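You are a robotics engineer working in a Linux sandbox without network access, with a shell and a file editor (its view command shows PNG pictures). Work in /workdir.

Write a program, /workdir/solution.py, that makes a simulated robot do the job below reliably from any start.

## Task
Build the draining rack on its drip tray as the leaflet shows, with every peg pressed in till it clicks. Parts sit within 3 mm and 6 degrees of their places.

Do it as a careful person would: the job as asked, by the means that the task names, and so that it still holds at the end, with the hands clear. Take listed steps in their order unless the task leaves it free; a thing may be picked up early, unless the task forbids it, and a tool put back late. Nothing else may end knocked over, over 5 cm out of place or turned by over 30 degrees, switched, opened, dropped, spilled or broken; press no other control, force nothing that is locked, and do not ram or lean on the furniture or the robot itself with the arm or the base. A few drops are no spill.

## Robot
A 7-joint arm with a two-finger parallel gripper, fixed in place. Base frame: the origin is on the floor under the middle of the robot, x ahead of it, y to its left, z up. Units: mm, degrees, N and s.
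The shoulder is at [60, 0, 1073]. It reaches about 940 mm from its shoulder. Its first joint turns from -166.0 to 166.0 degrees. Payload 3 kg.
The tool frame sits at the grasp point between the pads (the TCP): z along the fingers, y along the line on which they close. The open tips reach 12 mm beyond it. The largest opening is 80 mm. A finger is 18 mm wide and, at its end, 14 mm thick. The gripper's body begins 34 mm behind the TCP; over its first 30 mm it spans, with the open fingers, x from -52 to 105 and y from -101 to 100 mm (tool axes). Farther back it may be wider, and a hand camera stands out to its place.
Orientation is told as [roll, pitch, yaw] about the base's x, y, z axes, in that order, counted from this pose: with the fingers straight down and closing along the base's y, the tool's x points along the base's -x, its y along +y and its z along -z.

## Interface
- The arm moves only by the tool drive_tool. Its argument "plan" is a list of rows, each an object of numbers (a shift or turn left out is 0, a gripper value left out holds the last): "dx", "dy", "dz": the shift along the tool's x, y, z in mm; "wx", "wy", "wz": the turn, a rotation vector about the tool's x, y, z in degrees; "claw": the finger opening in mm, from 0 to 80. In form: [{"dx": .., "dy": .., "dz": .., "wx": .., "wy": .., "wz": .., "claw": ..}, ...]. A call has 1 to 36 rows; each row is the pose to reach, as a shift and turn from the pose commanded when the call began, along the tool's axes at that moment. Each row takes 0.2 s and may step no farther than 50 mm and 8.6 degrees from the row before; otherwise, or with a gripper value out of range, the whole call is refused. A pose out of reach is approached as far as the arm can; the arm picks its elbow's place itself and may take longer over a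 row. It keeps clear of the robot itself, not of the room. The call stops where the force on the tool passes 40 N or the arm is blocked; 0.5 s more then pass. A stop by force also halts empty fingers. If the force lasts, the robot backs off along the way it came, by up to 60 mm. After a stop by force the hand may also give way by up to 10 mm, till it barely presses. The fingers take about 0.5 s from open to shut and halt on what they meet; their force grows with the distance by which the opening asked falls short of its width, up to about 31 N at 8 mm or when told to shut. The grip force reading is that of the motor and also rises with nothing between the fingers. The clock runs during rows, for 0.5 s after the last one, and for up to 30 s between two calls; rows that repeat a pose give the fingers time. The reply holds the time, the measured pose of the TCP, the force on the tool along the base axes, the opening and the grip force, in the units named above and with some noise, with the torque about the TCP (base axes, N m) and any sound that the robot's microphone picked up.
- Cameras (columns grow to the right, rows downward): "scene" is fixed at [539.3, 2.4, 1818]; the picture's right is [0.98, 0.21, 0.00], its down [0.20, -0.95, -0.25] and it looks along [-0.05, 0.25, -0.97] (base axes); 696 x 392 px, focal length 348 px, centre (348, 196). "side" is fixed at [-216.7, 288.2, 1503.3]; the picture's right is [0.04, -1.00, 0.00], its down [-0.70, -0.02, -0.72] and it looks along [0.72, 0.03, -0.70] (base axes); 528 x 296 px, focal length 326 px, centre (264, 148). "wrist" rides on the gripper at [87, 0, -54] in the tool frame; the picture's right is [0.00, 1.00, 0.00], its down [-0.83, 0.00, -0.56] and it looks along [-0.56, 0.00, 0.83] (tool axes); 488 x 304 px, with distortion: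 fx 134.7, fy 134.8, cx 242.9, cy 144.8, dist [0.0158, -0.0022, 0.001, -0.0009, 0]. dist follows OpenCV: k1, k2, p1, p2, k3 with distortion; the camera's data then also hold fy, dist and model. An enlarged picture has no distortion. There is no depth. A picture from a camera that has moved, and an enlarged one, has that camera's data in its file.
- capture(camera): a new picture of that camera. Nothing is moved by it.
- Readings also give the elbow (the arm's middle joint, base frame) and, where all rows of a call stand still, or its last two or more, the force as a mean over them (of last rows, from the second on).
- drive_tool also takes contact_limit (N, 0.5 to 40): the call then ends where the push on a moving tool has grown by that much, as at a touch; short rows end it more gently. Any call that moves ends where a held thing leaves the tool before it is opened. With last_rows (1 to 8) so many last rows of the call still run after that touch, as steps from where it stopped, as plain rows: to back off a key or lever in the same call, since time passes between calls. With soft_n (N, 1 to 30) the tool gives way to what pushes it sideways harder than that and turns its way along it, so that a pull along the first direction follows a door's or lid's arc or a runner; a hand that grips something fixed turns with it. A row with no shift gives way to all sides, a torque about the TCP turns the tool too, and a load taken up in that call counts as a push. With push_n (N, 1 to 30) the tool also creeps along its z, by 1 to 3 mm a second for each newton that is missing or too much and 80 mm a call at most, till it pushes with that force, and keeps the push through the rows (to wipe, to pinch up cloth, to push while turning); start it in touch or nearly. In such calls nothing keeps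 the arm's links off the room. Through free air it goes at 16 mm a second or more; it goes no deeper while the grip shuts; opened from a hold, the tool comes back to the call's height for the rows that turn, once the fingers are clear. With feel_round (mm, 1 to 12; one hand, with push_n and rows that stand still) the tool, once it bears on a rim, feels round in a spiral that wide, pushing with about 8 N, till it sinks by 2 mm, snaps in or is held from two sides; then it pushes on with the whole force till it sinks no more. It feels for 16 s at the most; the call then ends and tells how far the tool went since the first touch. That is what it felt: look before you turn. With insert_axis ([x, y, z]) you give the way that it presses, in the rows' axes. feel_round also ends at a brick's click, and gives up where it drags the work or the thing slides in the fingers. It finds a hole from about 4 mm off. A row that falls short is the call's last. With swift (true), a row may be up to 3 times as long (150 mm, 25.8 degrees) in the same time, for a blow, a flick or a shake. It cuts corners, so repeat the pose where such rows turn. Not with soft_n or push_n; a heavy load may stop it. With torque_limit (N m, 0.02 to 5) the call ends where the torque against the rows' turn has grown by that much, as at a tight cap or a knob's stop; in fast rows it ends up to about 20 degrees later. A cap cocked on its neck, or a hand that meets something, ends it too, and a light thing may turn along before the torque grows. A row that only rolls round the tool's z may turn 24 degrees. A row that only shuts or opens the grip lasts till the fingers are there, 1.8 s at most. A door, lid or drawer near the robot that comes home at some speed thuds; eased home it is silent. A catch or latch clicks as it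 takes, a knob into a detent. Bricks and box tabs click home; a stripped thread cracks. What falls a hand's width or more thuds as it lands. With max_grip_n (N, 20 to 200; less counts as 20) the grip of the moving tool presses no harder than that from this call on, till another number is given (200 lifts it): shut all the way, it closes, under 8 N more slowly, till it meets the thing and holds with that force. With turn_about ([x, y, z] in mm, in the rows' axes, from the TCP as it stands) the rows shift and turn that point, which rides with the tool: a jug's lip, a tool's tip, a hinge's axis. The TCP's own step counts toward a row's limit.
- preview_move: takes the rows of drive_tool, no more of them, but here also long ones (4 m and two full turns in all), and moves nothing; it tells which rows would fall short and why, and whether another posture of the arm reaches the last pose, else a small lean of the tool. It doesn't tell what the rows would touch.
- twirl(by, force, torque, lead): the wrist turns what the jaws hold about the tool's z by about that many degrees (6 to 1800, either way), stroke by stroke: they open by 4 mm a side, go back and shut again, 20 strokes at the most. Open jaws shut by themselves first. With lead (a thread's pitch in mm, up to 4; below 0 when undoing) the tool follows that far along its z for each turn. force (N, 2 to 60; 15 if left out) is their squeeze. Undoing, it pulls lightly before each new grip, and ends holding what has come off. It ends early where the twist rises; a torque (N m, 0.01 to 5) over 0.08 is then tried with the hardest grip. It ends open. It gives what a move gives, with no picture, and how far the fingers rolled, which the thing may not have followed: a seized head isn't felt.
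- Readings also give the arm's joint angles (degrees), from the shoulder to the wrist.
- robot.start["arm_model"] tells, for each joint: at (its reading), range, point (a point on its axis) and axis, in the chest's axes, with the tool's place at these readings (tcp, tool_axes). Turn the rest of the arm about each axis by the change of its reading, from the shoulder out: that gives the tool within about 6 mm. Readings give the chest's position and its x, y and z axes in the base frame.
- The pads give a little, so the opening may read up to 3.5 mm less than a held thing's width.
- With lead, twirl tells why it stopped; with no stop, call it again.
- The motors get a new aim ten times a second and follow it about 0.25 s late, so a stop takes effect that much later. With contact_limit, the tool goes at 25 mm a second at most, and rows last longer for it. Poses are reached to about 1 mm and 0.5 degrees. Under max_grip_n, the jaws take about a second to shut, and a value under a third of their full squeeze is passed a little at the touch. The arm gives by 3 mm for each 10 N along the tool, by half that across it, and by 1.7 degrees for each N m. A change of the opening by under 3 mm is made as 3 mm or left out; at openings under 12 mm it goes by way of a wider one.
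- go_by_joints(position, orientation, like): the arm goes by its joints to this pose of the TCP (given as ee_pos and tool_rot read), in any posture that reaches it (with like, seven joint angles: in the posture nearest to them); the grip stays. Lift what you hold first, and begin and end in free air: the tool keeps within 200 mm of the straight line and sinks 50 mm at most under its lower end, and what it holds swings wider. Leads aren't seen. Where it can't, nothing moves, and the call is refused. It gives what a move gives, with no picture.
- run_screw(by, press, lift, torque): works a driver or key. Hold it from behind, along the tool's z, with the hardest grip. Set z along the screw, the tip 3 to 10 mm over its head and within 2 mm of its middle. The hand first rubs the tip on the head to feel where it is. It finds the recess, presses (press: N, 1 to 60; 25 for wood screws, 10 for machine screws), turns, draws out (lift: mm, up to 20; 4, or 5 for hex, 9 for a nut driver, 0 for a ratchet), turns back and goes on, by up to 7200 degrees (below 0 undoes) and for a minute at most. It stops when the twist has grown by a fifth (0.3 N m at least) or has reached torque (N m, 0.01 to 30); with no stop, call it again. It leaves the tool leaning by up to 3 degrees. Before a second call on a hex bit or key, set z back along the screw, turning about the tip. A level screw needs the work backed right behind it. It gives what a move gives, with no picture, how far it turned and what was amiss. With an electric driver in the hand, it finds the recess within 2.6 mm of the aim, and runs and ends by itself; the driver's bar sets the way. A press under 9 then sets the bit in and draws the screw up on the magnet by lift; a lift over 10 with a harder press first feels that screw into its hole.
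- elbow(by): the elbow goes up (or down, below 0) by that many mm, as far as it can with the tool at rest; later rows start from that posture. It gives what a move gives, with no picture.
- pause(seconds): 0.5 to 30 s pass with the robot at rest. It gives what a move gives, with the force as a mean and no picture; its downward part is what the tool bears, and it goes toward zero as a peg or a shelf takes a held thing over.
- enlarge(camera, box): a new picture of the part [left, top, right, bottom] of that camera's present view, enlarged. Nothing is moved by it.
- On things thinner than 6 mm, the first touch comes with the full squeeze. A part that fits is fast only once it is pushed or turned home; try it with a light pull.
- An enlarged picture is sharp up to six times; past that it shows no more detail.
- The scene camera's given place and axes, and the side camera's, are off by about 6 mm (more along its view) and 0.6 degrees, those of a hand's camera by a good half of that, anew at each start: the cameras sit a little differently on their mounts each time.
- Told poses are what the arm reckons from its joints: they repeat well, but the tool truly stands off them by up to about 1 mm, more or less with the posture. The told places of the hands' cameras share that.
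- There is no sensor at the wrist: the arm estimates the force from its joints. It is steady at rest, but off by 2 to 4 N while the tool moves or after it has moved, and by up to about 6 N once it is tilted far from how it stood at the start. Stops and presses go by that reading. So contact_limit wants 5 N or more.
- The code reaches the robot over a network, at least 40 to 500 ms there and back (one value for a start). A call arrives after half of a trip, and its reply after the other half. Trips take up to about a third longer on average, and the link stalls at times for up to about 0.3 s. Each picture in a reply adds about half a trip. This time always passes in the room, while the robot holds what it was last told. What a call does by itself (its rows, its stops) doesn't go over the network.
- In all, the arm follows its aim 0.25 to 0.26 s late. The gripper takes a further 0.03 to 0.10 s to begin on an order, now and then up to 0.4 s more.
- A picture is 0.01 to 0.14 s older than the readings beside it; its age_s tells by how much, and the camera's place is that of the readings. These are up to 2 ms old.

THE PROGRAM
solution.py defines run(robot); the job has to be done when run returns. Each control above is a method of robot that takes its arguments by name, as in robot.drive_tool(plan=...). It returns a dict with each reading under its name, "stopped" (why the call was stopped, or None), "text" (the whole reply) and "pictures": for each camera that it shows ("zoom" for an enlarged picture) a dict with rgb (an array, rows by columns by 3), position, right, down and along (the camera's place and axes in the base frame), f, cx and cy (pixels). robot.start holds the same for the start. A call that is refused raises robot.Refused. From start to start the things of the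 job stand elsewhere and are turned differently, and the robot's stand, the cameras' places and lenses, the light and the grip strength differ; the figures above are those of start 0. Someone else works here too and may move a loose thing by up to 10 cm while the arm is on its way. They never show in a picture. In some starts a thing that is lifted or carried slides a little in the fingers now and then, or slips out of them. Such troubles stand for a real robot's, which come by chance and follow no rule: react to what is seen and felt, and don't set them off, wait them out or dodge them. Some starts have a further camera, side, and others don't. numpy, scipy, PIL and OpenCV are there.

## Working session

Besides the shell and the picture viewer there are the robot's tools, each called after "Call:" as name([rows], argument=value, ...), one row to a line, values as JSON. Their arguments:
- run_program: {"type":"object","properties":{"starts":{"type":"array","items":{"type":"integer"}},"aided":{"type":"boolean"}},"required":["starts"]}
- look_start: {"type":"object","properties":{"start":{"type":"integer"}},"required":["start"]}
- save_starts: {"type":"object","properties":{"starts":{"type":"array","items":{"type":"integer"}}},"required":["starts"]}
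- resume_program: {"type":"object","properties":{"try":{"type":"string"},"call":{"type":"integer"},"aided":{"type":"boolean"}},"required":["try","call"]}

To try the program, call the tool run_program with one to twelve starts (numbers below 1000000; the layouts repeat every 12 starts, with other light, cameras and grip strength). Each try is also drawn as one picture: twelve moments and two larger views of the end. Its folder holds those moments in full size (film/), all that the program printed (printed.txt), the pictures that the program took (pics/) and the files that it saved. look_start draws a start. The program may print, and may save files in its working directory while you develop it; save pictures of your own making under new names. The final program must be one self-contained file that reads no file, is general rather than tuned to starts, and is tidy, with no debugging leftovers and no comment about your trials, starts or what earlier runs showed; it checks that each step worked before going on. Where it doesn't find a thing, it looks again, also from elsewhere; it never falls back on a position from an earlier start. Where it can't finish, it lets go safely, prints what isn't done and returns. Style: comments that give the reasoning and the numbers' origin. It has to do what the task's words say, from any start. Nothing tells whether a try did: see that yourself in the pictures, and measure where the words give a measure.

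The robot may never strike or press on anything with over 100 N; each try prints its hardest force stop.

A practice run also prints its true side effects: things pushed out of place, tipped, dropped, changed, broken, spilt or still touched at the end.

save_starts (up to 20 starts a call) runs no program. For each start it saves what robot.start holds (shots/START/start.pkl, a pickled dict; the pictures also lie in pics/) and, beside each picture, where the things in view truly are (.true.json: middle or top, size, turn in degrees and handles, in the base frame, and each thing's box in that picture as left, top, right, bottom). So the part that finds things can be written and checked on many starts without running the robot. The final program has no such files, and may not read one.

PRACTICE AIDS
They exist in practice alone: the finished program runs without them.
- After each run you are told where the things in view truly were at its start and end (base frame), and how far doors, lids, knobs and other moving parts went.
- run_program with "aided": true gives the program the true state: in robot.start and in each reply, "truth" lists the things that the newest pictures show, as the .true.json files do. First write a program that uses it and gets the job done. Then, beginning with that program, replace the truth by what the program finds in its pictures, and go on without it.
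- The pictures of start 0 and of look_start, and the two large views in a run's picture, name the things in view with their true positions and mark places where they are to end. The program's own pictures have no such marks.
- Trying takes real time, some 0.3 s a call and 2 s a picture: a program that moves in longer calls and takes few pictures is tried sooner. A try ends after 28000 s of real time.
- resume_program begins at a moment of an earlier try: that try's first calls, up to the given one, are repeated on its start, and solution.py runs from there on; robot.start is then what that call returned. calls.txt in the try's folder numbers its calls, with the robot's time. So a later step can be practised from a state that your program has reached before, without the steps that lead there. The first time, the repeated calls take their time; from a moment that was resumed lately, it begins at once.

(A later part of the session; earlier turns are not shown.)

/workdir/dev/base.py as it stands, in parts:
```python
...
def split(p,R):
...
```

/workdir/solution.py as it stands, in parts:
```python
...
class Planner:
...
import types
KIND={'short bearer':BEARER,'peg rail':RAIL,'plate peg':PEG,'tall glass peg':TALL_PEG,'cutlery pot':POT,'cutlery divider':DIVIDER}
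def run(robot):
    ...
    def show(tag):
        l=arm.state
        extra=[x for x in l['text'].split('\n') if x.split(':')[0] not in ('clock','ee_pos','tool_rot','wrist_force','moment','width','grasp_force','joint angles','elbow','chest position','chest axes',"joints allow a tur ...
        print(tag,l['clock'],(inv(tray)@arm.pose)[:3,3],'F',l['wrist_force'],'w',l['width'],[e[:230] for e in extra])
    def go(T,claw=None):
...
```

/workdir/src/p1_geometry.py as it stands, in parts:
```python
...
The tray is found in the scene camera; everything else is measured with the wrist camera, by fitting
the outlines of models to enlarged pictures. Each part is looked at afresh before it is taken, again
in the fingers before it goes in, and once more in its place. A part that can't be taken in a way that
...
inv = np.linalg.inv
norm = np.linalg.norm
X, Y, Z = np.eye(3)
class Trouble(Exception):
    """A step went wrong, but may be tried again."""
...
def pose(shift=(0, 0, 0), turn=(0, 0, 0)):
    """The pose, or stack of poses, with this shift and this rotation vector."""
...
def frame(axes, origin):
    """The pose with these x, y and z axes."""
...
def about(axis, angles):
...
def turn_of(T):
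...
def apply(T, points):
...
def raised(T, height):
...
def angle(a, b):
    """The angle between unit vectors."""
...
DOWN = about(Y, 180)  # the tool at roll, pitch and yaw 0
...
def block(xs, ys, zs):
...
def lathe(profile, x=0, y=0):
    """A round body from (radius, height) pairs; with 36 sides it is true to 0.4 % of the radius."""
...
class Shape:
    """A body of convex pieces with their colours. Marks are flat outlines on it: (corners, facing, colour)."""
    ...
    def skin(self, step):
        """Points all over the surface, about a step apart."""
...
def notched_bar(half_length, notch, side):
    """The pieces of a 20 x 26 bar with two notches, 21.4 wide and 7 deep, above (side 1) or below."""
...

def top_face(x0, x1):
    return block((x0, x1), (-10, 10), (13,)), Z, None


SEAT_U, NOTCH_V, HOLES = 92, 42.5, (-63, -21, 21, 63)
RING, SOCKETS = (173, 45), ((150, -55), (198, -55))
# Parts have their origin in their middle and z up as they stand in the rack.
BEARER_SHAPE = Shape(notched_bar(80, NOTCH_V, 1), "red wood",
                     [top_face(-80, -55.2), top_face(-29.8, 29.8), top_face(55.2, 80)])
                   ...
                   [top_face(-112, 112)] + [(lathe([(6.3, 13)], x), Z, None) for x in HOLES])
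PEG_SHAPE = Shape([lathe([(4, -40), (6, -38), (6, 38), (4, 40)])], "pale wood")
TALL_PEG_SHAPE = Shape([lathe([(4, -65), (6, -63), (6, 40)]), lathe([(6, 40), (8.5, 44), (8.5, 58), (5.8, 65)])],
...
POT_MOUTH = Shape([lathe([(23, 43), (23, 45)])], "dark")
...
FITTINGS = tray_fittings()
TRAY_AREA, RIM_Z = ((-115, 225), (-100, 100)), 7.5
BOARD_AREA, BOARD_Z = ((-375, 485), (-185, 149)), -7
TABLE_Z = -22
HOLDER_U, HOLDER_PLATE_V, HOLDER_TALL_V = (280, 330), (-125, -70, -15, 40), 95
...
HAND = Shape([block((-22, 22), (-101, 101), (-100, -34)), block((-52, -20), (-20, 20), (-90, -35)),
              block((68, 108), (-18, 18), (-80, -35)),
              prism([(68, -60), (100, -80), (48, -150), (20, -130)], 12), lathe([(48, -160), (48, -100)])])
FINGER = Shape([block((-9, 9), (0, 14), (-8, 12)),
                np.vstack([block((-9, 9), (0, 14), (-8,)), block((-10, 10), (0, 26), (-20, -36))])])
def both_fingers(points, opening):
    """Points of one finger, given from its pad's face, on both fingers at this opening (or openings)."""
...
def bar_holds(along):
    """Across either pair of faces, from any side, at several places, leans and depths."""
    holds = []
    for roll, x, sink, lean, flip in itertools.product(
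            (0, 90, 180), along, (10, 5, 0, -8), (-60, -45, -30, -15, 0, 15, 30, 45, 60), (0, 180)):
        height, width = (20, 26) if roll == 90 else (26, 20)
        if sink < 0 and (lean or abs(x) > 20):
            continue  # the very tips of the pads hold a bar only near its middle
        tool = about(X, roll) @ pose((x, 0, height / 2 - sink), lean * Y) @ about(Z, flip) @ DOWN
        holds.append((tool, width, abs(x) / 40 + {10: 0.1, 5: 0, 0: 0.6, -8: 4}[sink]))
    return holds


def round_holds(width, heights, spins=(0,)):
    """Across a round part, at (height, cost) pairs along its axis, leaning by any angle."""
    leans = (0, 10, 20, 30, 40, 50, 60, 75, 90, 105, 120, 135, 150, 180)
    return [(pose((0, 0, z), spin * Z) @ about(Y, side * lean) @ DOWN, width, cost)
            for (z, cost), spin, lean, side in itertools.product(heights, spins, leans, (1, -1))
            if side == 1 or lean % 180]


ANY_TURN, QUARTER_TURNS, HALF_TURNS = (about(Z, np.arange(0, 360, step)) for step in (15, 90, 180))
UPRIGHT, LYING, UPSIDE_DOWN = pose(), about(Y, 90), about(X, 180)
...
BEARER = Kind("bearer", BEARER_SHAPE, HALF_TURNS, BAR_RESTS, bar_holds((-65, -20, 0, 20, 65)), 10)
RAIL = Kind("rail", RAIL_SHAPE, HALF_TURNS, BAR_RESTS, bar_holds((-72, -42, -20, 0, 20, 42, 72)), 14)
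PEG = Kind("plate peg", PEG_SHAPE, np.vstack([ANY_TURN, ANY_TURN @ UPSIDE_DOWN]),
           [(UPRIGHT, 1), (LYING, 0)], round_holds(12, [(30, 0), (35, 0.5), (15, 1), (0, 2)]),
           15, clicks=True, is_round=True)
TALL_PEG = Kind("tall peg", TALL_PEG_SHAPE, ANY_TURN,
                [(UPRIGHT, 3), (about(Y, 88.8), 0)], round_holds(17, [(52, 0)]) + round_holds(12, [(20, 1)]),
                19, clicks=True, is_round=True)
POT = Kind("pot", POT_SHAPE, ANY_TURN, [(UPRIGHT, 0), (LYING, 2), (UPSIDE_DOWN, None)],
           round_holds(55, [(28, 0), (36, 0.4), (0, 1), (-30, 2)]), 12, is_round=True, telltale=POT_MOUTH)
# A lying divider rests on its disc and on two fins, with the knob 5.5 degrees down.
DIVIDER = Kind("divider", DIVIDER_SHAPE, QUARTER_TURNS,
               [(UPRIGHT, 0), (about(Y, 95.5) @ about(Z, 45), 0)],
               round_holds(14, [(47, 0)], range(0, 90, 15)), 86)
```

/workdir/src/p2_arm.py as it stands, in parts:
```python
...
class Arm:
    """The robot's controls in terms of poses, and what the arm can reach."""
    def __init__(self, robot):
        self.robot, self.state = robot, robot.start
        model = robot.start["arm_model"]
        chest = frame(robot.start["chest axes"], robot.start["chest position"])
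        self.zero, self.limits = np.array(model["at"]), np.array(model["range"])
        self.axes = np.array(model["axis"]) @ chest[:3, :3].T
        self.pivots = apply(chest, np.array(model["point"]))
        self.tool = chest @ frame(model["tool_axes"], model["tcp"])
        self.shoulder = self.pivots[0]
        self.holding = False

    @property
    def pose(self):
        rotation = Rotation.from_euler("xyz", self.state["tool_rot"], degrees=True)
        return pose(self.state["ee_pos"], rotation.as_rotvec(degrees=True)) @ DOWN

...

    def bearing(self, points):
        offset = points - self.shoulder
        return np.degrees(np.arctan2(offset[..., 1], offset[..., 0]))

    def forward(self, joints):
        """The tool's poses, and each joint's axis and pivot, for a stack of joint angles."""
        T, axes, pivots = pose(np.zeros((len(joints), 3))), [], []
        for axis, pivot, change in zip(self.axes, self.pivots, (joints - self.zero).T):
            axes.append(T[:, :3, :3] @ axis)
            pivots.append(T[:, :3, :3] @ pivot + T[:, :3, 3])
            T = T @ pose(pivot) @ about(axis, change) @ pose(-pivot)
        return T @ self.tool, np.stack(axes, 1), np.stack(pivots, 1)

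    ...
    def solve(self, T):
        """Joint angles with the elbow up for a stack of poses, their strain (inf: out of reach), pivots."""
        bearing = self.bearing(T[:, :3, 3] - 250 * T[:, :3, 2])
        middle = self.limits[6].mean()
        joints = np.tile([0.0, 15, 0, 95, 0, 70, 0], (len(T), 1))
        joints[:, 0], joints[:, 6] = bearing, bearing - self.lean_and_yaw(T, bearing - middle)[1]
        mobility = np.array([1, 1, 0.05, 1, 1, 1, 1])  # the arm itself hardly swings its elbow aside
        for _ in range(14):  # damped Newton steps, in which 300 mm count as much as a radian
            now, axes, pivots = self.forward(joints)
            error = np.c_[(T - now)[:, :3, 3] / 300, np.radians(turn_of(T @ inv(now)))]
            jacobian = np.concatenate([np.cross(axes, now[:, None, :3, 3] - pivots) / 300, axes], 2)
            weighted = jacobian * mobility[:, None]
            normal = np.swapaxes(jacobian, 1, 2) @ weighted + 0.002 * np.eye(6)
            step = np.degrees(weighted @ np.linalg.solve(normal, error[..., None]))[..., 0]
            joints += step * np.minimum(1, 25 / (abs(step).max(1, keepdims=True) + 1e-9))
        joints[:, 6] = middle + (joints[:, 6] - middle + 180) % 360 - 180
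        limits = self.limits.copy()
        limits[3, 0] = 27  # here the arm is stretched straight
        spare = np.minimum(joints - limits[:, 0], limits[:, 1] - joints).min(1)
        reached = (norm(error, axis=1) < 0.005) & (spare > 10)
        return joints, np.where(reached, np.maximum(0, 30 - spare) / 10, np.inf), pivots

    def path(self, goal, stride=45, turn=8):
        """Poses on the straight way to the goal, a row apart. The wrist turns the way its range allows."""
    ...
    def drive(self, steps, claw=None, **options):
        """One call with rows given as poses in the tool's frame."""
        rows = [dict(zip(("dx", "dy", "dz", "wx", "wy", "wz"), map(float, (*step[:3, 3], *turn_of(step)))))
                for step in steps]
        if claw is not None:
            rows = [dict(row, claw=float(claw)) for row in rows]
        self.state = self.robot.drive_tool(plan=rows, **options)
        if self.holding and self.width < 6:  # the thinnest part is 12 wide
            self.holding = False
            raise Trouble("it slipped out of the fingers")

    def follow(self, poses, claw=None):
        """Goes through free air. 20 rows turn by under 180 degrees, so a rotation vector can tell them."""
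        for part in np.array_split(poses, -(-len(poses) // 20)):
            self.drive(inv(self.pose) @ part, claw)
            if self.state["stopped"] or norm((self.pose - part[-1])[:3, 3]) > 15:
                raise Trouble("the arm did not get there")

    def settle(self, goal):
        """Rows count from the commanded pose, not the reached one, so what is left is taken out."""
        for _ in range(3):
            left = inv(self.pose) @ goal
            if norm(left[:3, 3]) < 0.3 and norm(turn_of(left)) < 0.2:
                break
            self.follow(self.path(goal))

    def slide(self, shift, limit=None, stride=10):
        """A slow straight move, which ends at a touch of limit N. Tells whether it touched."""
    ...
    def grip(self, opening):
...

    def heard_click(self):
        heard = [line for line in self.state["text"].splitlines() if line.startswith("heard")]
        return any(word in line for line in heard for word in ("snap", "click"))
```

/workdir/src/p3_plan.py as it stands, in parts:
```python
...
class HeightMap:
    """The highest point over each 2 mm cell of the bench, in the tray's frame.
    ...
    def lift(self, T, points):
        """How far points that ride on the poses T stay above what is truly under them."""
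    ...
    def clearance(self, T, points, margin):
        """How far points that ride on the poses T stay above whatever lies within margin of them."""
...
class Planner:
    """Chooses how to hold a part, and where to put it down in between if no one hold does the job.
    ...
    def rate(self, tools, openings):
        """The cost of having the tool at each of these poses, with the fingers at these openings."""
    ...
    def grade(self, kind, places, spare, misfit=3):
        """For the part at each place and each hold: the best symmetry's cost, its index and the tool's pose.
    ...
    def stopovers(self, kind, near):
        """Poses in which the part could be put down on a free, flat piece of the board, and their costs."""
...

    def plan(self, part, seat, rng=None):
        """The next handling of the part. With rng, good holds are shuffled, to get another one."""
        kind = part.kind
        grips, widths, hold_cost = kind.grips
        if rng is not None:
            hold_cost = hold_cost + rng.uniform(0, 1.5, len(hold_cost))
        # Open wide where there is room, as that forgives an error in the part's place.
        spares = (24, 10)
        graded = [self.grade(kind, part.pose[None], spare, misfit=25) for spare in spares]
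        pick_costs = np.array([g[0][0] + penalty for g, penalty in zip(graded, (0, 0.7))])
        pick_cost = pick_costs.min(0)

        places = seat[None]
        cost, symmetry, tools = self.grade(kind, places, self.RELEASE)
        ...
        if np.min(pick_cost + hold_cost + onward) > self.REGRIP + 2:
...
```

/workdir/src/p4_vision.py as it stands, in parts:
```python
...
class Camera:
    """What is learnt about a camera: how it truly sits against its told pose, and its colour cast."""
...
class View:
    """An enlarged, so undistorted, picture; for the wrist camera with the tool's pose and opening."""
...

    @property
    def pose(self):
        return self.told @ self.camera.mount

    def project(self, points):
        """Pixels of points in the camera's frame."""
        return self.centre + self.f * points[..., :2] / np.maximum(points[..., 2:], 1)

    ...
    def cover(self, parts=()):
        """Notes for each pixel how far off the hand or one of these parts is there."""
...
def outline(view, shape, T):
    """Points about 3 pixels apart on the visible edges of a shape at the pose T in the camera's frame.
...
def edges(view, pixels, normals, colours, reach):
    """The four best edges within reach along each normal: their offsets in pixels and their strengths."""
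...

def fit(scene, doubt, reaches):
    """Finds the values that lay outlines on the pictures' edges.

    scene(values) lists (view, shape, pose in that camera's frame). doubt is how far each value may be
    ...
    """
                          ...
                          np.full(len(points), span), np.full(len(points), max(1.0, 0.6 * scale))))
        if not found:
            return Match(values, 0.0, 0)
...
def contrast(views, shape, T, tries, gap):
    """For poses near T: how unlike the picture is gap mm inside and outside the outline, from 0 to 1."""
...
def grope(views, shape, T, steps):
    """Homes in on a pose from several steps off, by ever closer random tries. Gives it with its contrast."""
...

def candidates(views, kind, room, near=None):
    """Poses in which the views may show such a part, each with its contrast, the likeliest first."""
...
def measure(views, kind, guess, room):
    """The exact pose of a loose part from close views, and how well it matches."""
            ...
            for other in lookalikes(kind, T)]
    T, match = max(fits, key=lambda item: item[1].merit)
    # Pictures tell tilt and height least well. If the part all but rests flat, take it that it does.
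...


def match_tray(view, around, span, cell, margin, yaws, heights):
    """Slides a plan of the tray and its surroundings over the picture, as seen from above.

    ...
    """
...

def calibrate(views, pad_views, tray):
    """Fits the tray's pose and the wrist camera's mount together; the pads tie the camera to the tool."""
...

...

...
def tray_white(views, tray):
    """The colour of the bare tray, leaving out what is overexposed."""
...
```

```bash
cd /workdir/src && python3 - <<'EOF'
s=open('p1_geometry.py').read()
a=s.index('def top_face'); b=s.index('SEAT_U, NOTCH_V')
s=s[:a]+'''def bar_creases(half_length, notch, side):
    """The outlines of such a bar's flat face and of the three lands opposite, and its long side edges."""
    lands = [(-half_length, -notch - 12.7), (12.7 - notch, notch - 12.7), (notch + 12.7, half_length)]
    faces = [(xs, side) for xs in lands] + [((-half_length, half_length), -side)]
    return ([(block(xs, (-10, 10), (13 * up,)), up * Z, None) for xs, up in faces]
            + [(block(xs, (10 * y,), (13 * up,)), y * Y, None) for xs, up in faces for y in (-1, 1)])


'''+s[b:]
a=s.index('BEARER_SHAPE ='); b=s.index('PEG_SHAPE =')
s=s[:a]+'''BEARER_SHAPE = Shape(notched_bar(80, NOTCH_V, 1), "red wood", bar_creases(80, NOTCH_V, 1))
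RAIL_SHAPE = Shape(notched_bar(112, SEAT_U, -1), "pale wood",
                   bar_creases(112, SEAT_U, -1) + [(lathe([(6.3, 13)], x), Z, None) for x in HOLES])
'''+s[b:]
a=s.index('def round_holds'); b=s.index('ANY_TURN,')
s=s[:a]+'''def round_holds(width, heights, spins=(0,), short=0):
    """Across a round part, at (height, cost) pairs along it, at any lean, so far short of its axis."""
    leans = (0, 10, 20, 30, 40, 50, 60, 75, 90, 105, 120, 135, 150, 180)
    return [(about(Z, spin) @ pose((side * short, 0, z), side * lean * Y) @ DOWN, width, cost)
            for (z, cost), spin, lean, side in itertools.product(heights, spins, leans, (1, -1))
            if side == 1 or lean % 180]


'''+s[b:]
s=s.replace('''           round_holds(55, [(28, 0), (36, 0.4), (0, 1), (-30, 2)]), 12, is_round=True, telltale=POT_MOUTH)''','''           round_holds(55, [(28, 0), (36, 0.4), (0, 1), (-30, 2)]) + round_holds(55, [(36, 1.2)], short=5),
           12, is_round=True, telltale=POT_MOUTH)''')
s=s.replace("(10, 5, 0, -8), (-60","(10, 5, 0, -3, -8), (-60").replace("{10: 0.1, 5: 0, 0: 0.6, -8: 4}","{10: 0.1, 5: 0, 0: 0.6, -3: 1.2, -8: 6}")
open('p1_geometry.py','w').write(s)

s=open('p2_arm.py').read()
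s=s.replace("limits[3, 0] = 27  # here the arm is stretched straight","limits[3, 0] = 24  # about here the arm is stretched straight")
s=s.replace("        self.holding = False\n\n    @property\n    def pose","        self.holding = self.clicked = False\n\n    @property\n    def pose")
s=s.replace('''        if self.holding and self.width < 6:''','''        heard = [line for line in self.state["text"].splitlines() if line.startswith("heard")]
        self.clicked |= any(word in line for line in heard for word in ("snap", "click"))
        if self.holding and self.width < 6:''')
s=s[:s.index("\n    def heard_click")]
s=s.replace('''    def bearing(self, points):''','''    @property
    def push(self):
        """How hard the tool presses down."""
        return self.state["wrist_force"][2]

    def bearing(self, points):''')
s=s.replace('''    def follow(self, poses, claw=None):
        """Goes through free air. 20 rows turn by under 180 degrees, so a rotation vector can tell them."""
        for part in np.array_split(poses, -(-len(poses) // 20)):
            self.drive(inv(self.pose) @ part, claw)
            if self.state["stopped"] or norm((self.pose - part[-1])[:3, 3]) > 15:
                raise Trouble("the arm did not get there")
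''','''    def go(self, goal, claw=None):
        """Goes straight through free air; a held part is spared jolts."""
        poses = self.path(goal, 30, 6) if self.holding else self.path(goal)
        # 20 rows turn by less than 180 degrees, so their rotation vectors can't be mistaken.
        for part in np.array_split(poses, -(-len(poses) // 20)):
            self.drive(inv(self.pose) @ part, claw)
            if self.state["stopped"] or norm((self.pose - part[-1])[:3, 3]) > 20:
                raise Trouble("the arm did not get there")
''').replace("self.follow(self.path(goal))","self.go(goal)")
open('p2_arm.py','w').write(s)

s=open('p4_vision.py').read()
a=s.index("\n    @property\n    def merit"); b=s.index("\n\ndef fit(")
s=s[:a]+s[b:]
s=s.replace("item[1].merit","item[1].support")
open('p4_vision.py','w').write(s)

s=open('p3_plan.py').read()
s=s.replace('''    def plan(self, part, seat, rng=None):''','''    def run_up(self, tool, opening):
        """From where the tool comes to this pose, as a shift: back along itself if that is free, else up."""
        back = -30 * tool[:3, 2]
        poses = pose(np.outer((0.33, 0.67, 1), back)) @ tool
        free = (self.room.clearance(poses, HAND.skin(12), 6).min() > 2
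                and self.room.clearance(poses, both_fingers(FINGER.skin(7), opening), 2).min() > 0.5)
        return back if free else 30 * Z

    def plan(self, part, seat, rng=None):''')
s=s.replace('''        graded = [self.grade(kind, part.pose[None], spare, misfit=25) for spare in spares]
''','''        T = part.pose
        if kind.is_round:  # count its turns from a level line: across the arm's reach, or across itself
            level = np.cross(Z, T[:3, 3] - self.arm.shoulder if abs(T[2, 2]) > 0.995 else T[:3, 2])
            level = np.cross(np.cross(T[:3, 2], level), T[:3, 2])
            level /= norm(level)
            T = frame([np.cross(level, T[:3, 2]), level, T[:3, 2]], T[:3, 3])
        graded = [self.grade(kind, T[None], spare, misfit=25) for spare in spares]
''')
open('p3_plan.py','w').write(s)
EOF
cat > p5_job.py <<'EOF'


# ------------------------------------------------------------------------------------------------ job

@dataclass(eq=False)
class Part:
    kind: Kind
    pose: np.ndarray
    seat: np.ndarray = None  # set once it has been put in its place


class Job:
    BENCH_Z = 750  # about the height of the bench; the tray's own is then measured
    # An empty hand travels this high over the tray: above the tallest part, even one that was moved.
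    SAFE_HEIGHT = 165

    def __init__(self, robot):
        self.robot, self.arm = robot, Arm(robot)
        self.camera = Camera()
        self.lens = robot.start["pictures"]["wrist"]
        self.eye = inv(self.arm.pose) @ View(self.lens, self.camera).told  # in the tool's frame
        self.tray, self.parts = None, []
        self.load = None  # the held part and its pose in the tool's frame
        self.rng = np.random.default_rng(0)

    def others(self, part):
        return [other for other in self.parts if other is not part]

    def room(self, without=None):
        return HeightMap(self.tray, self.others(without))

    # ---- moving and looking

    def travel(self, goal, claw=None):
        """Up, across and down: as low as is safe with a part, so that one that slips doesn't fall far."""
        arm = self.arm
        height = max(arm.pose[2, 3], goal[2, 3])
        if self.tray is not None:
            openings = np.linspace(arm.width, arm.width if claw is None else claw, 3)
            points = [HAND.skin(12), *both_fingers(FINGER.skin(7), openings)]
            if self.load:
                points.append(apply(self.load[1], self.load[0].kind.shape.skin(8)))
            else:
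                height = max(height, self.tray[2, 3] + self.SAFE_HEIGHT)
            way = np.vstack([arm.pose[None], arm.path(goal, 12, 4)])
            room = self.room(self.load and self.load[0])
            height = max(height, np.max(way[:, 2, 3] + 15 - room.clearance(way, np.vstack(points), 20)))
        if height > arm.pose[2, 3] + 1:
            arm.go(raised(arm.pose, height - arm.pose[2, 3]))
        arm.go(raised(goal, height - goal[2, 3]), claw)
        if height > goal[2, 3] + 1:
            arm.go(goal)

    def shoot(self, points=None):
        """A wrist picture from where the hand is: of all that it sees, or closed in on these points."""
        size = np.array(self.lens["rgb"].shape[1::-1])
        middle, share = size / 2, 1
        if points is not None:
            seen = apply(inv(self.arm.pose @ self.eye), points)
            pixels = (self.lens["cx"], self.lens["cy"]) + self.lens["f"] * seen[:, :2] / np.maximum(seen[:, 2:], 10)
            low, high = np.clip(pixels.min(0) - 14, 0, size), np.clip(pixels.max(0) + 14, 0, size)
            share = np.clip(np.max((high - low) / size), 1 / 4, 1)
            middle = np.clip((low + high) / 2, share * size / 2, size - share * size / 2)
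        box = np.r_[middle - share * size / 2, middle + share * size / 2]
        reply = self.robot.enlarge(camera="wrist", box=[int(round(edge)) for edge in box])
        return View(reply["pictures"]["zoom"], self.camera, self.arm.pose, self.arm.width)

    def hover(self, point, height, ahead=0, aside=0, yaw=0, lean=0, claw=80):
        """Takes the hand over a point, the camera on the robot's side; it stays nearer if that is too far."""
        bearing = self.arm.bearing(point)
        backs = np.arange(0, 400, 20)
        offsets = np.c_[ahead - backs, np.full(len(backs), aside), height + backs / 3]
        poses = pose(point, bearing * Z) @ pose(offsets, yaw * Z) @ about(Y, -lean) @ DOWN
        if self.tray is not None:
            hand = np.vstack([HAND.skin(12), both_fingers(FINGER.skin(7), claw)])
            short = np.maximum(30 - self.room().clearance(poses, hand, 30),
                               self.tray[2, 3] + self.SAFE_HEIGHT - poses[:, 2, 3])
            poses = raised(poses, np.maximum(short, 0))
        reachable = np.flatnonzero(self.arm.solve(poses)[1] < 1.5)
        if not len(reachable):
            raise Trouble("there is no place to look from")
        self.travel(poses[reachable[0]], claw)

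    def look(self, part, T, yaw=0):
        """Two close views, 110 mm apart, of a part that is thought to be at T."""
        corners = apply(T, np.vstack(part.kind.shape.pieces))
        top = np.r_[T[:2, 3], corners[:, 2].max()]
        height = 85 + 0.7 * norm(corners[:, :2] - top[:2], axis=1).max()
        sideways = about(Z, self.arm.bearing(top))[:3, 1]
        nearer = 1 if (self.arm.pose[:3, 3] - top) @ sideways > 0 else -1
        views = []
        for side in (nearer, -nearer):
            self.hover(top, height, aside=55 * side, yaw=yaw)
            views.append(self.shoot(corners))
            views[-1].cover(self.others(part))
        return views

    # ---- finding things

    def find_tray(self):
        """Finds the tray from the ceiling, then from above it, and calibrates the wrist camera on it."""
        arm, middle = self.arm, np.array([[np.mean(TRAY_AREA[0]), 0, 0]])
        for swivel in (0, -70, 70):  # the arm may hide too much: then it swings aside
            if swivel:
                aside = about(Z, arm.bearing(arm.pose[:3, 3]) + swivel)
                self.travel(pose(arm.shoulder) @ aside @ pose((400, 0, 50)) @ DOWN)
            size = self.robot.start["pictures"]["scene"]["rgb"].shape
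            view = View(self.robot.enlarge(camera="scene", box=[0, 0, size[1], size[0]])["pictures"]["zoom"], Camera())
            axis = view.pose[:3, 2]
            centre = view.pose[:3, 3] + axis * (self.BENCH_Z - view.pose[2, 3]) / axis[2]
            likeness, rough = match_tray(view, centre, 600, 8, (330, 130), range(0, 360, 5), [self.BENCH_Z])
            if likeness < 0.45:
                continue
            centre = apply(rough, middle)[0]
            self.hover(centre, 300, ahead=-40)
            wide = self.shoot()
            yaws = turn_of(rough)[2] + np.add.outer((0, 180), range(-8, 9, 2)).ravel()
            likeness, tray = match_tray(wide, centre, 130, 3, (40, 40), yaws, self.BENCH_Z + np.arange(-48, 49, 8))
            if likeness < 0.65:
                continue
            self.tray = tray
            # Views from different distances, sides and leans tell the camera's errors from the tray's place.
            centre, corners = apply(tray, middle)[0], apply(tray, np.vstack(FITTINGS.pieces))
            views, pad_views = [self.shoot(corners)], []
            for height, ahead, yaw, lean in ((200, -70, 0, 25), (200, -20, 80, 0), (200, -20, -80, 0), (180, 30, 0, -22)):
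                self.hover(centre, height, ahead, yaw=yaw, lean=lean)
                views.append(self.shoot(corners))
            for opening in (30, 70):  # leaning back, the camera has the white tray behind the pads
                self.hover(tray[:3, 3], 130, ahead=-45, lean=-22, claw=opening)
                pad_views.append(self.shoot(apply(arm.pose, both_fingers(FINGER.skin(7), opening))))
            self.camera.white = tray_white(views, tray)
            self.tray, match = calibrate(views, pad_views, tray)
            if match.support > 0.7:
                return
            self.tray, self.camera.mount = None, pose()
        raise Trouble("the tray was not found")

    def survey(self, spots, yaw=0):
        """Wide views from high over these places in the tray's frame."""
        views = []
        for spot in apply(self.tray, np.array(spots, float)):
            self.hover(spot, 290, ahead=-50, yaw=yaw)
            views.append(self.shoot(apply(pose(spot, self.arm.bearing(spot) * Z),
                                          block((-200, 230), (-280, 280), (0,)))))
        return views

    def survey_bench(self, again=False):
        along = np.arange(-420, 600, 190) + 95 * again
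        if norm(self.arm.pose[:3, 3] - apply(self.tray, 600 * X[None])) < 600:
            along = along[::-1]
        return self.survey([(u, 40 if again else -30, 0) for u in along], yaw=40 * again)

    def confirm(self, part, guess, yaw=0):
        """Looks closely where the part may be, and takes its pose from that if it is there."""
        views = self.look(part, guess, yaw)
        T, match = measure(views, part.kind, guess, self.room(part))
        if not is_there(views, part.kind.shape, T, match):
            return False
        part.pose = T
        return True

    def search(self, part, views, near=None):
        for view in views:
            view.cover(self.others(part))
        found = candidates(views, part.kind, self.room(part), near)
        return any(self.confirm(part, T) for T, score in found[:3] if score > 0.3)

    def locate(self, part):
        """Finds a part afresh: where it was last, then round there, then all over the bench, twice."""
        if self.confirm(part, part.pose):
            return
        last = part.pose[:3, 3]
        spot = apply(inv(self.tray), last[None])[0] * (1, 1, 0)
        if not (self.search(part, self.survey([spot - 80 * X, spot + 80 * X]), last)
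                or self.search(part, self.survey_bench()) or self.search(part, self.survey_bench(again=True))):
            raise Trouble("it was not found")

    def find_parts(self):
        """Pegs are looked for in their holder when their turn comes; all other parts lie anywhere."""
        for kind, rows, half in ((PEG, HOLDER_PLATE_V, 40), (TALL_PEG, [HOLDER_TALL_V], 65)):
            self.parts += [Part(kind, self.tray @ pose((u, v, BOARD_Z + half))) for v in rows for u in HOLDER_U]
        missing = [POT, DIVIDER, RAIL, RAIL, BEARER, BEARER]
        for again in (False, True):
            views = self.survey_bench(again)
            for kind in list(missing):
                part = Part(kind, None)
                if self.search(part, views):
                    self.parts.append(part)
                    missing.remove(kind)
            if not missing:
                return
        raise Trouble("not found: " + ", ".join(kind.name for kind in missing))

    def notice_changes(self, part):
        """Loose parts nearby that are no longer where they were are found again, so as not to hit them."""
        view = self.shoot()
        for other in self.others(part):
            if other.seat is None and not other.kind.clicks and norm((other.pose - part.pose)[:3, 3]) < 330:
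                view.cover(self.others(other))
                T, match = fit_pose([view], other.kind.shape, other.pose, np.diag((2.0, 2, 0, 0, 0, 1)), (4, 3))
                if match.length > 25 and match.support < 0.45:
                    self.locate(other)

    # ---- handling

    def take(self, part, plan):
        arm, shape = self.arm, part.kind.shape
        run_up = Planner(arm, self.room(part)).run_up(plan.pick, plan.opening)
        start = pose(run_up) @ plan.pick
        # A last look, with the finger tips clear of the part: it may have been moved meanwhile.
        above = raised(start, max(0, apply(part.pose, shape.skin(8))[:, 2].max() + 25 - start[2, 3]))
        self.travel(above, plan.opening)
        view = self.shoot(apply(part.pose, shape.skin(8)))
        view.cover(self.others(part))
        T, match = fit_pose([view], shape, part.pose, np.diag((2.0, 2, 0.3, 0.3, 0.3, 1)))
        if match.length > 40 and (match.support < 0.5 or norm((T - part.pose)[:3, 3]) > 4):
            raise Trouble("it is no longer where it was")
        if above[2, 3] > start[2, 3] + 1 and arm.slide((start - arm.pose)[:3, 3], 10):
            raise Trouble("the hand met something")
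        arm.settle(start)
        if arm.slide(-run_up, 10) and norm((arm.pose - plan.pick)[:3, 3]) > 3:
            arm.slide(run_up / 2)
            raise Trouble("the fingers met something")
        arm.grip(0)
        if not plan.width - 3.5 < arm.width < plan.width + 2:  # the pads give by up to 3.5
            arm.grip(plan.opening)
            raise Trouble("the fingers did not close on it as they should")
        arm.holding, self.load = True, (part, plan.in_hand)
        arm.slide(25 * Z)  # straight out of the holder, which is 20 deep

    def check_hold(self):
        """Sees how the part truly sits in the fingers: it can only slide and turn flat between the pads."""
        part, in_hand = self.load
        tool, shape = self.arm.pose, part.kind.shape
        T = tool @ in_hand
        view = self.shoot(apply(T, shape.skin(8)))
        view.cover()
        x, y, z = tool[:3, :3].T
        pivot = np.cross(np.radians(y), (T - tool)[:3, 3])
        steps = np.array([np.r_[x, 0, 0, 0], np.r_[z, 0, 0, 0], np.r_[pivot, y], np.r_[0.3 * y, 0, 0, 0],
                          np.r_[0, 0, 0, 0.3 * x], np.r_[0, 0, 0, 0.3 * z],
                          np.r_[0, 0, 0, T[:3, 2] * 3 * (part.kind is DIVIDER)]])
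        best, match = fit_pose([view], shape, T, steps * 0.7)
        steps[:3] *= 4
        slid, slid_match = fit_pose([view], shape, grope([view], shape, T, steps)[0], steps)
        if slid_match.support > match.support + 0.05:
            best, match = slid, slid_match
        self.load = part, inv(tool) @ best
        return match

    def line_up(self, target, height):
        """Carries the part to so high above a pose. Gives the tool's pose for having it there."""
        part = self.load[0]
        self.travel(raised(target @ inv(self.load[1]), height + 12))
        self.check_hold()
        tool = target @ inv(self.load[1])
        opening = np.array([self.arm.width + 6])
        if not np.isfinite(Planner(self.arm, self.room(part)).rate(raised(tool, 2)[None], opening)[0]):
            raise Trouble("it has slid too far in the fingers")
        if norm(turn_of(tool @ inv(self.arm.pose))) > 5:
            self.travel(raised(tool, height + 12))
        self.arm.settle(raised(tool, height))
        return tool

    def let_go(self, opening):
        arm, (part, in_hand) = self.arm, self.load
        if arm.push > 6:  # the arm gives by 0.3 mm for each newton, and would spring down
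            arm.slide(0.3 * (arm.push - 3) * Z)
        part.pose, self.load = arm.pose @ in_hand, None
        arm.grip(opening)
        arm.slide(Planner(arm, self.room(part)).run_up(arm.pose, opening))

    def put_down(self, target):
        """Stands or lays the part on the board, lowering it till it touches."""
        self.line_up(target, 10)
        self.arm.slide(-18 * Z, 6, stride=3)
        self.let_go(min(80, self.arm.width + 24))

    def insert(self, seat):
        """Lowers the held part into its seat; a peg is then pressed till it clicks."""
        arm, part = self.arm, self.load[0]
        entry = part.kind.entry
        for _ in range(3):
            tool = self.line_up(seat, entry + 7)

            def proud():
                return arm.pose[2, 3] - tool[2, 3]

            arm.clicked = False
            arm.slide(-(proud() + 4) * Z, 8, stride=5)
            if proud() > min(entry - 4, 3 if not part.kind.clicks else entry):  # it stands on the mouth's edge
                arm.drive([pose()] * 5, push_n=10, feel_round=6, insert_axis=(-arm.pose[2, :3]).tolist())
                if 3 < proud() < entry - 4 and not arm.clicked:
                    arm.slide(-(proud() + 4) * Z, 10, stride=5)
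            # A peg clicks at about 15 N. Steps of 3 mm add 10 N at most, and push straighter than push_n.
            for _ in range(8 * (part.kind.clicks and proud() < entry - 4)):
                if arm.clicked or arm.push > 26:
                    break
                arm.slide(-3 * Z)
            if arm.clicked if part.kind.clicks and arm.push < 26 else proud() < 3:
                return self.let_go(min(80, arm.width + Planner.RELEASE))
            arm.slide((entry + 12 - proud()) * Z)
        raise Trouble("it would not go in")

    def is_seated(self, part, seat):
        """Whether the part is seen within the task's 3 mm and 6 degrees of its seat."""
        views = self.look(part, seat)
        T, match = fit_pose(views, part.kind.shape, seat, np.diag((1.5, 1.5, 1.5, 0.7, 0.7, 1)))
        if not is_there(views, part.kind.shape, T, match):
            return False
        part.pose = T
        return norm((T - seat)[:3, 3]) < 3 and angle(T[:3, 2], Z) < 5

    def free_hand(self):
        """After trouble: puts a held part down on the nearest free spot, or else right where it is."""
        if self.load and self.arm.holding:
            part, in_hand = self.load
            part.pose = self.arm.pose @ in_hand
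            try:
                self.put_down(Planner(self.arm, self.room(part)).parking(part, in_hand, self.arm.width))
            except Trouble:
                if self.arm.holding:
                    self.arm.slide((self.tray[2, 3] + TABLE_Z - self.arm.pose[2, 3]) * Z, 6)
                    self.let_go(min(80, self.arm.width + 24))
        if self.load:  # it fell, somewhere under the hand
            part, in_hand = self.load
            T = self.arm.pose @ in_hand
            part.pose, self.load = raised(T, -self.room(part).lift(T, part.kind.shape.skin(8))), None

    def fit(self, part, seat):
        """Brings one part into its seat, by way of other poses if need be, and sees that it is there."""
        failures = 0
        for _ in range(12):
            try:
                self.locate(part)
                self.notice_changes(part)
                plan = Planner(self.arm, self.room(part)).plan(part, seat, self.rng if failures > 1 else None)
                self.take(part, plan)
                if not plan.final:
                    self.put_down(plan.target)
                    continue
                self.insert(plan.target)
                if self.is_seated(part, plan.target):
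                    part.seat = plan.target
                    return
                raise Trouble("it is not seen in its place")
            except Trouble as trouble:
                print(f"{part.kind.name}: {trouble}")
                self.free_hand()
                failures += 1
                if failures == 6:
                    break
        raise Trouble(f"a {part.kind.name} could not be fitted")

    def place(self, kind, seat):
        """Fits the next part of a kind: upright ones first, which leaves room to turn the others over."""
        loose = [part for part in self.parts if part.kind is kind and part.seat is None]
        part = min(loose, key=lambda part: part.pose[2, 2] < 0.9)
        self.fit(part, seat)
        return part

    def build(self):
        """The leaflet's steps. Each seat is reckoned from the measured pose of what carries it."""
        self.find_tray()
        self.find_parts()
        tray = self.tray

        def level(part):
            return pose(part.pose[:3, 3], turn_of(part.pose)[2] * Z)

        for u in (SEAT_U, -SEAT_U):
            self.place(BEARER, tray @ pose((u, 0, 13), 90 * Z))
        rails = [self.place(RAIL, tray @ pose((0, v, 25))) for v in (NOTCH_V, -NOTCH_V)]
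        for rail in rails:
            for u in HOLES:
                self.place(PEG, level(rail) @ pose((u, 0, 38)))
        pot = self.place(POT, tray @ pose((*RING, 45)))
        self.place(DIVIDER, pose((*pot.pose[:2, 3], tray[2, 3] + 58), turn_of(tray)))
        for socket in SOCKETS:
            self.place(TALL_PEG, tray @ pose((*socket, 65)))


def run(robot):
    job = Job(robot)
    try:
        job.build()
        print("The rack is built.")
    except Trouble as trouble:
        print(f"Stopped: {trouble}")
    job.hover(job.tray[:3, 3], 300, ahead=-150)
EOF
cat >> p4_vision.py <<'EOF'


def is_there(views, shape, T, match):
    """True fits rest on edges for over 0.7 of the outline and have a contrast over 0.55; false ones far less."""
    return match.length > 25 and match.support > 0.62 and contrast(views, shape, T, T[None], 1.5)[0] > 0.3
EOF
python3 - <<'EOF'
s=open('p3_plan.py').read()
s=s.replace('''    def run_up(self''','''    def parking(self, part, in_hand, width):
        """Where a part can be put down as it is held now."""
        stops, costs = self.stopovers(part.kind, part.pose[:3, 3])
        if len(stops):
            places = (stops[:, None] @ part.kind.symmetries).reshape(-1, 4, 4)
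            tools = places @ inv(in_hand)
            costs = np.repeat(costs, len(part.kind.symmetries))
            costs[(abs(tools[:, 2, 1]) > 0.1) | (angle(tools[:, :3, 2], -Z) > 70)] = np.inf
            ok = np.isfinite(costs)
            costs[ok] += self.rate(tools[ok], np.full(ok.sum(), min(80, width + 24)))
            if np.isfinite(costs.min()):
                return places[costs.argmin()]
        raise Trouble("there is no place to put it down")

    def run_up(self''')
open('p3_plan.py','w').write(s)
EOF
cd .. && cat > dev/tail.py <<'EOF'


# ======== development tail: logs what the program does (not part of the final program) ========
import pickle as _pk, time as _tm, traceback as _tb, functools as _ft
np.set_printoptions(precision=1, suppress=True, linewidth=200)
_L = {'f': None, 'job': None, 'n': 0, 'truth': None, 'views': [], 'calls': 0}
def _log(*a): print('%3d %5.0f' % (_L['calls'], _L['job'].arm.state['clock']), *a, file=_L['f'], flush=True)
def _loc(T):
    tr = _L['job'].tray
    T = T if tr is None else inv(tr) @ T
    return '%s up%s' % (T[:3, 3], T[2, :3].round(2).tolist())
_NAMES = {'bearer': 'short bearer', 'rail': 'peg rail', 'plate peg': 'plate peg', 'tall peg': 'tall glass peg', 'pot': 'cutlery pot', 'divider': 'cutlery divider'}
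def _err(kind, T):
    c = [t for t in _L['truth'] or [] if t['name'] == _NAMES[kind.name]]
    if not c: return ''
    t = min(c, key=lambda t: norm(T[:3, 3] - t['centre']))
    return 'ERR%s tilt %.0f/%.0f' % (T[:3, 3] - t['centre'], angle(T[:3, 2], Z), t['tilt'])
def _draw(views, shape, T, tag):
    ims = []
    for v in views:
        im = v.rgb.astype(np.uint8).copy(); Tc = inv(v.pose) @ T
        for q in v.project(apply(Tc, outline(v, shape, Tc)[0])): im[int(q[1] + .5), int(q[0] + .5)] = (255, 0, 255)
        ims.append(im)
    _L['n'] += 1; name = 'v%03d_%s' % (_L['n'], tag.replace(' ', ''))
    cv2.imwrite(name + '.jpg', np.hstack(ims)[..., ::-1], [1, 92]); return name
class _Robot:
    def __init__(s, r): s._r = r; s.start = r.start; s.Refused = r.Refused
    def __getattr__(s, k):
        f = getattr(s._r, k)
        def g(**kw):
            r = f(**kw); _L['calls'] += 1
            if r.get('truth') is not None: _L['truth'] = r['truth']
            if k == 'enlarge': _L['views'].append((_L['calls'], r['pictures']['zoom'], _L['job'].arm.pose, _L['job'].arm.width))
            if k == 'drive_tool':
                x = [l[:110] for l in r['text'].split('\n') if l.split(':')[0] not in ('clock','ee_pos','tool_rot','wrist_force','moment','width','grasp_force','joint angles','elbow','chest position','chest axes',"joints allow a turn about the tool's z of",'truth','mean force')]
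                x = ['TOUCH' if 'changed by as much' in l else l for l in x]
                if x or abs(r['wrist_force'][2]) > 6: _log('      ', [o for o in kw if o != 'plan'], 'z', r['ee_pos'][2], 'F', r['wrist_force'], 'w', r['width'], x)
            return r
        return g
def _wrap(owner, name, after):
    f = owner[name] if isinstance(owner, dict) else getattr(owner, name)
    @_ft.wraps(f)
    def g(*a, **k):
        r = f(*a, **k); after(r, *a); return r
    if isinstance(owner, dict): owner[name] = g
    else: setattr(owner, name, g)
def _there(r, views, shape, T, m):
    kind = [k for k in (BEARER, RAIL, PEG, TALL_PEG, POT, DIVIDER) if k.shape is shape][0]
    _log('  see', kind.name, r, _loc(T), 's%.2f n%d c%.2f' % (m.support, m.length, contrast(views, shape, T, T[None], 1.5)[0]), _err(kind, T), _draw(views, shape, T, kind.name))
_wrap(globals(), 'is_there', _there)
_wrap(globals(), 'match_tray', lambda r, *a: _log('match %.2f' % r[0], r[1][:3, 3], turn_of(r[1])))
_wrap(globals(), 'calibrate', lambda r, v, *a: _log('calib', r[0][:3, 3], '%.2f s%.2f' % (turn_of(r[0])[2], r[1].support), v[0].camera.mount[:3, 3], turn_of(v[0].camera.mount), v[0].camera.white))
_wrap(globals(), 'candidates', lambda r, v, kind, *a: _log('cands', kind.name, [('%.2f' % s, (inv(_L['job'].tray) @ T)[:3, 3].round().astype(int).tolist()) for T, s in r[:4]]))
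_wrap(Planner, 'plan', lambda r, s, part, *a: _log('PLAN', part.kind.name, 'lean %.0f>%.0f' % (angle(r.pick[:3, 2], -Z), angle((r.target @ inv(r.in_hand))[:3, 2], -Z)), 'grip', inv(r.in_hand)[:3, 3], 'open', r.opening, 'FINAL' if r.final else 'VIA', _loc(r.target)))
_last = {}
_fp = fit_pose
def fit_pose(views, shape, *a, **k):
    r = _fp(views, shape, *a, **k); _last['views'] = views; _last.setdefault('s', []).append('%.2f' % r[1].support); return r
_ch = Job.check_hold
def _check_hold(s):
    before = s.load[1]; _last['s'] = []; m = _ch(s); part, now = s.load; T = s.arm.pose @ now
    _log('  hold', 'd', (now - before)[:3, 3], turn_of(now @ inv(before)), _last['s'], 'n', m.length, 'w', s.arm.width, _err(part.kind, T), _draw(_last['views'], part.kind.shape, T, 'hold')); return m
Job.check_hold = _check_hold
_ti = Trouble.__init__
def _trouble(s, *a):
    _ti(s, *a); _log('TROUBLE', a, _loc(_L['job'].arm.pose), _L['job'].arm.state['joint angles'], _last.get('s', [])[-1:])
Trouble.__init__ = _trouble
_ji = Job.__init__
def _job_init(s, r): _ji(s, r); _L['job'] = s
Job.__init__ = _job_init
_run = run
def run(robot):
    _L['f'] = open('log.txt', 'w'); t = _tm.time()
    try: _run(_Robot(robot))
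    except Exception: _log(_tb.format_exc()); raise
    finally:
        j = _L['job']; _log('END real %.0f s, cpu %.0f s' % (_tm.time() - t, _tm.process_time()))
        _pk.dump(dict(views=_L['views'], tray=j.tray, mount=j.camera.mount, white=j.camera.white, parts=[(p.kind.name, p.pose) for p in j.parts]), open('dump.pkl', 'wb'))
EOF
cat > dev/build.sh <<'EOF'
#!/bin/sh
# build.sh [final]
cd /workdir; cat src/p[0-9]_*.py > solution.py; [ "$1" = final ] || cat dev/tail.py >> solution.py; python3 -m py_compile solution.py && wc -l solution.py
EOF
chmod +x dev/build.sh; dev/build.sh; sed -i 's/\.merit/.support/g' dev/t_find.py; cd dev; export OMP_NUM_THREADS=1; (python3 t_find.py 0 5 7 | cut -c1-330 & python3 t_plan.py 2 4 5 | sed 's/plat 0>0 g\[0,0,30\] | //g'; wait)
```

```text
1500 solution.py
2 bear 0>0 g[0,0,8] | bear 0>0 g[0,0,8] | rail 0>0 g[0,0,8] | rail 0>0 g[0,0,8] | plat 20>20 g[0,0,30] | plat 20>20 g[0,0,30] | pot 50>50 g[4,-3,36] VIA[-225. -140.] up[0. 0. 1.] 1.1s | pot 0>0 g[0,0,28] | divi 0>0 g[0,0,47] | tall 10>10 g[0,0,52] | tall 10>10 g[0,0,52]
4 bear 0>0 g[0,0,8] | bear 0>0 g[0,0,8] | rail 0>0 g[0,0,8] | rail 0>0 g[0,0,8] | pot 40>40 g[0,0,36] | divi 10>10 g[0,0,47] VIA[ 420. -140.] up[0. 0. 1.] 1.1s | divi 0>0 g[0,0,47] | tall 10>10 g[0,0,52] | tall 10>10 g[0,0,52]
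5 bear 0>0 g[0,0,8] | bear 0>0 g[0,0,8] | rail 0>0 g[0,0,8] | rail 0>0 g[0,0,16] | pot 0>0 g[0,0,28] | divi 10>10 g[0,0,47] VIA[ 420. -110.] up[-1.  1. -0.] 1.0s | divi 56>40 g[0,0,47] VIA[ 420. -125.] up[0. 0. 1.] 1.0s | divi 0>0 g[0,0,47] | tall 0>0 g[0,0,52] | tall 0>0 g[0,0,52]
0 15s rai 0.81/0.18 e2>0.4 t0 s0.91 c0.88 | rai 0.73/0.61 e2>1.1 t90 s0.93 c0.69 | bea 0.66/0.43 e4>1.0 t0 s0.91 c0.79 | bea 0.65/0.31 e3>27.0 t180 s0.69 c0.74 BAD | pot 0.59/0.42 e5>1.3 t0 s0.87 c0.80 | div 0.66/0.30 e1>0.7 t0 s0.84 c0.86
5 14s rai 0.82/0.26 e2>1.1 t0 s0.94 c0.85 | rai 0.78/0.73 e6>6.1 t56 s0.69 c0.68 BAD | bea 0.78/0.00 e4>1.0 t0 s0.86 c0.81 | bea 0.68/0.52 e1>1.0 t0 s0.93 c0.79 | pot 0.63/0.28 e4>1.5 t0 s0.86 c0.64 | div 0.65/0.42 e4>2.1 t95 s0.89 c0.82
7 13s rai 0.79/0.17 e3>0.6 t0 s0.95 c0.87 | rai 0.74/0.17 e3>1.3 t17 s0.99 c0.81 | bea 0.73/0.63 e2>0.9 t0 s0.75 c0.76 | bea 0.55/0.55 e320>318.5 t3 s0.00 c0.00 BAD | pot 0.63/0.32 e6>1.6 t0 s0.87 c0.67 | div 0.43/0.35 e6>1.2 t0 s0.85 c0.86
```

Call:
run_program(starts=[10], aided=true)

```text
start 10: the program ran to its end; ended at 654 s after 626 calls; force stops 0; side effects: none; picture: runs/011_start10/film.png
truly, at the start (base frame, mm): short bearer middle [361.0, 389.0, 758.0], turned 45.0 degrees; short bearer middle [322.0, 428.0, 758.0], turned 45.0 degrees; peg rail middle [297.0, 481.0, 758.0], turned 45.0 degrees; peg rail middle [258.0, 520.0, 758.0], turned 45.0 degrees; cutlery pot middle [817.0, -59.0, 790.0], turned 60.0 degrees; cutlery divider middle [665.0, -93.0, 799.0], turned -89.0 degrees; plate peg middle [608.0, 14.0, 785.0], turned -45.0 degrees; plate peg middle [647.0, 53.0, 785.0], turned -45.0 degrees; plate peg middle [686.0, 92.0, 785.0], turned -45.0 degrees; plate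 peg middle [725.0, 131.0, 785.0], turned -45.0 degrees; plate peg middle [643.0, -21.0, 785.0], turned -45.0 degrees; plate peg middle [682.0, 18.0, 785.0], turned -45.0 degrees; plate peg middle [721.0, 57.0, 785.0], turned -45.0 degrees; plate peg middle [760.0, 95.0, 785.0], turned -45.0 degrees; tall glass peg middle [764.0, 170.0, 810.0], turned -45.0 degrees; tall glass peg middle [799.0, 134.0, 810.0], turned -45.0 degrees
truly, at the end (base frame, mm): short bearer middle [434.0, 366.0, 765.0], turned 45.0 degrees; short bearer middle [564.0, 236.0, 765.0], turned 45.0 degrees; peg rail middle [529.0, 331.0, 777.0], turned -45.0 degrees; peg rail middle [470.0, 272.0, 777.0], turned -45.0 degrees; cutlery pot middle [653.0, 209.0, 797.0], turned 80.0 degrees; cutlery divider middle [653.0, 208.0, 810.0], turned -45.0 degrees; plate peg middle [485.0, 376.0, 815.0], turned -1.0 degrees; plate peg middle [544.0, 316.0, 815.0], turned -19.0 degrees; plate peg middle [425.0, 316.0, 816.0], turned -7.0 degrees; plate peg middle [485.0, 257.0, 815.0], turned 19.0 degrees; plate peg middle [514.0, 346.0, 815.0], turned 2.0 degrees; plate peg middle [574.0, 287.0, 815.0], turned -31.0 degrees; plate peg middle [455.0, 287.0, 815.0], turned -18.0 degrees; plate peg middle [514.0, 227.0, 815.0], turned -96.0 degrees; tall glass peg middle [566.0, 156.0, 817.0], turned -43.0 degrees; tall glass peg middle [600.0, 122.0, 817.0], turned -40.0 degrees
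rail: it is not seen in its place
The rack is built.
```

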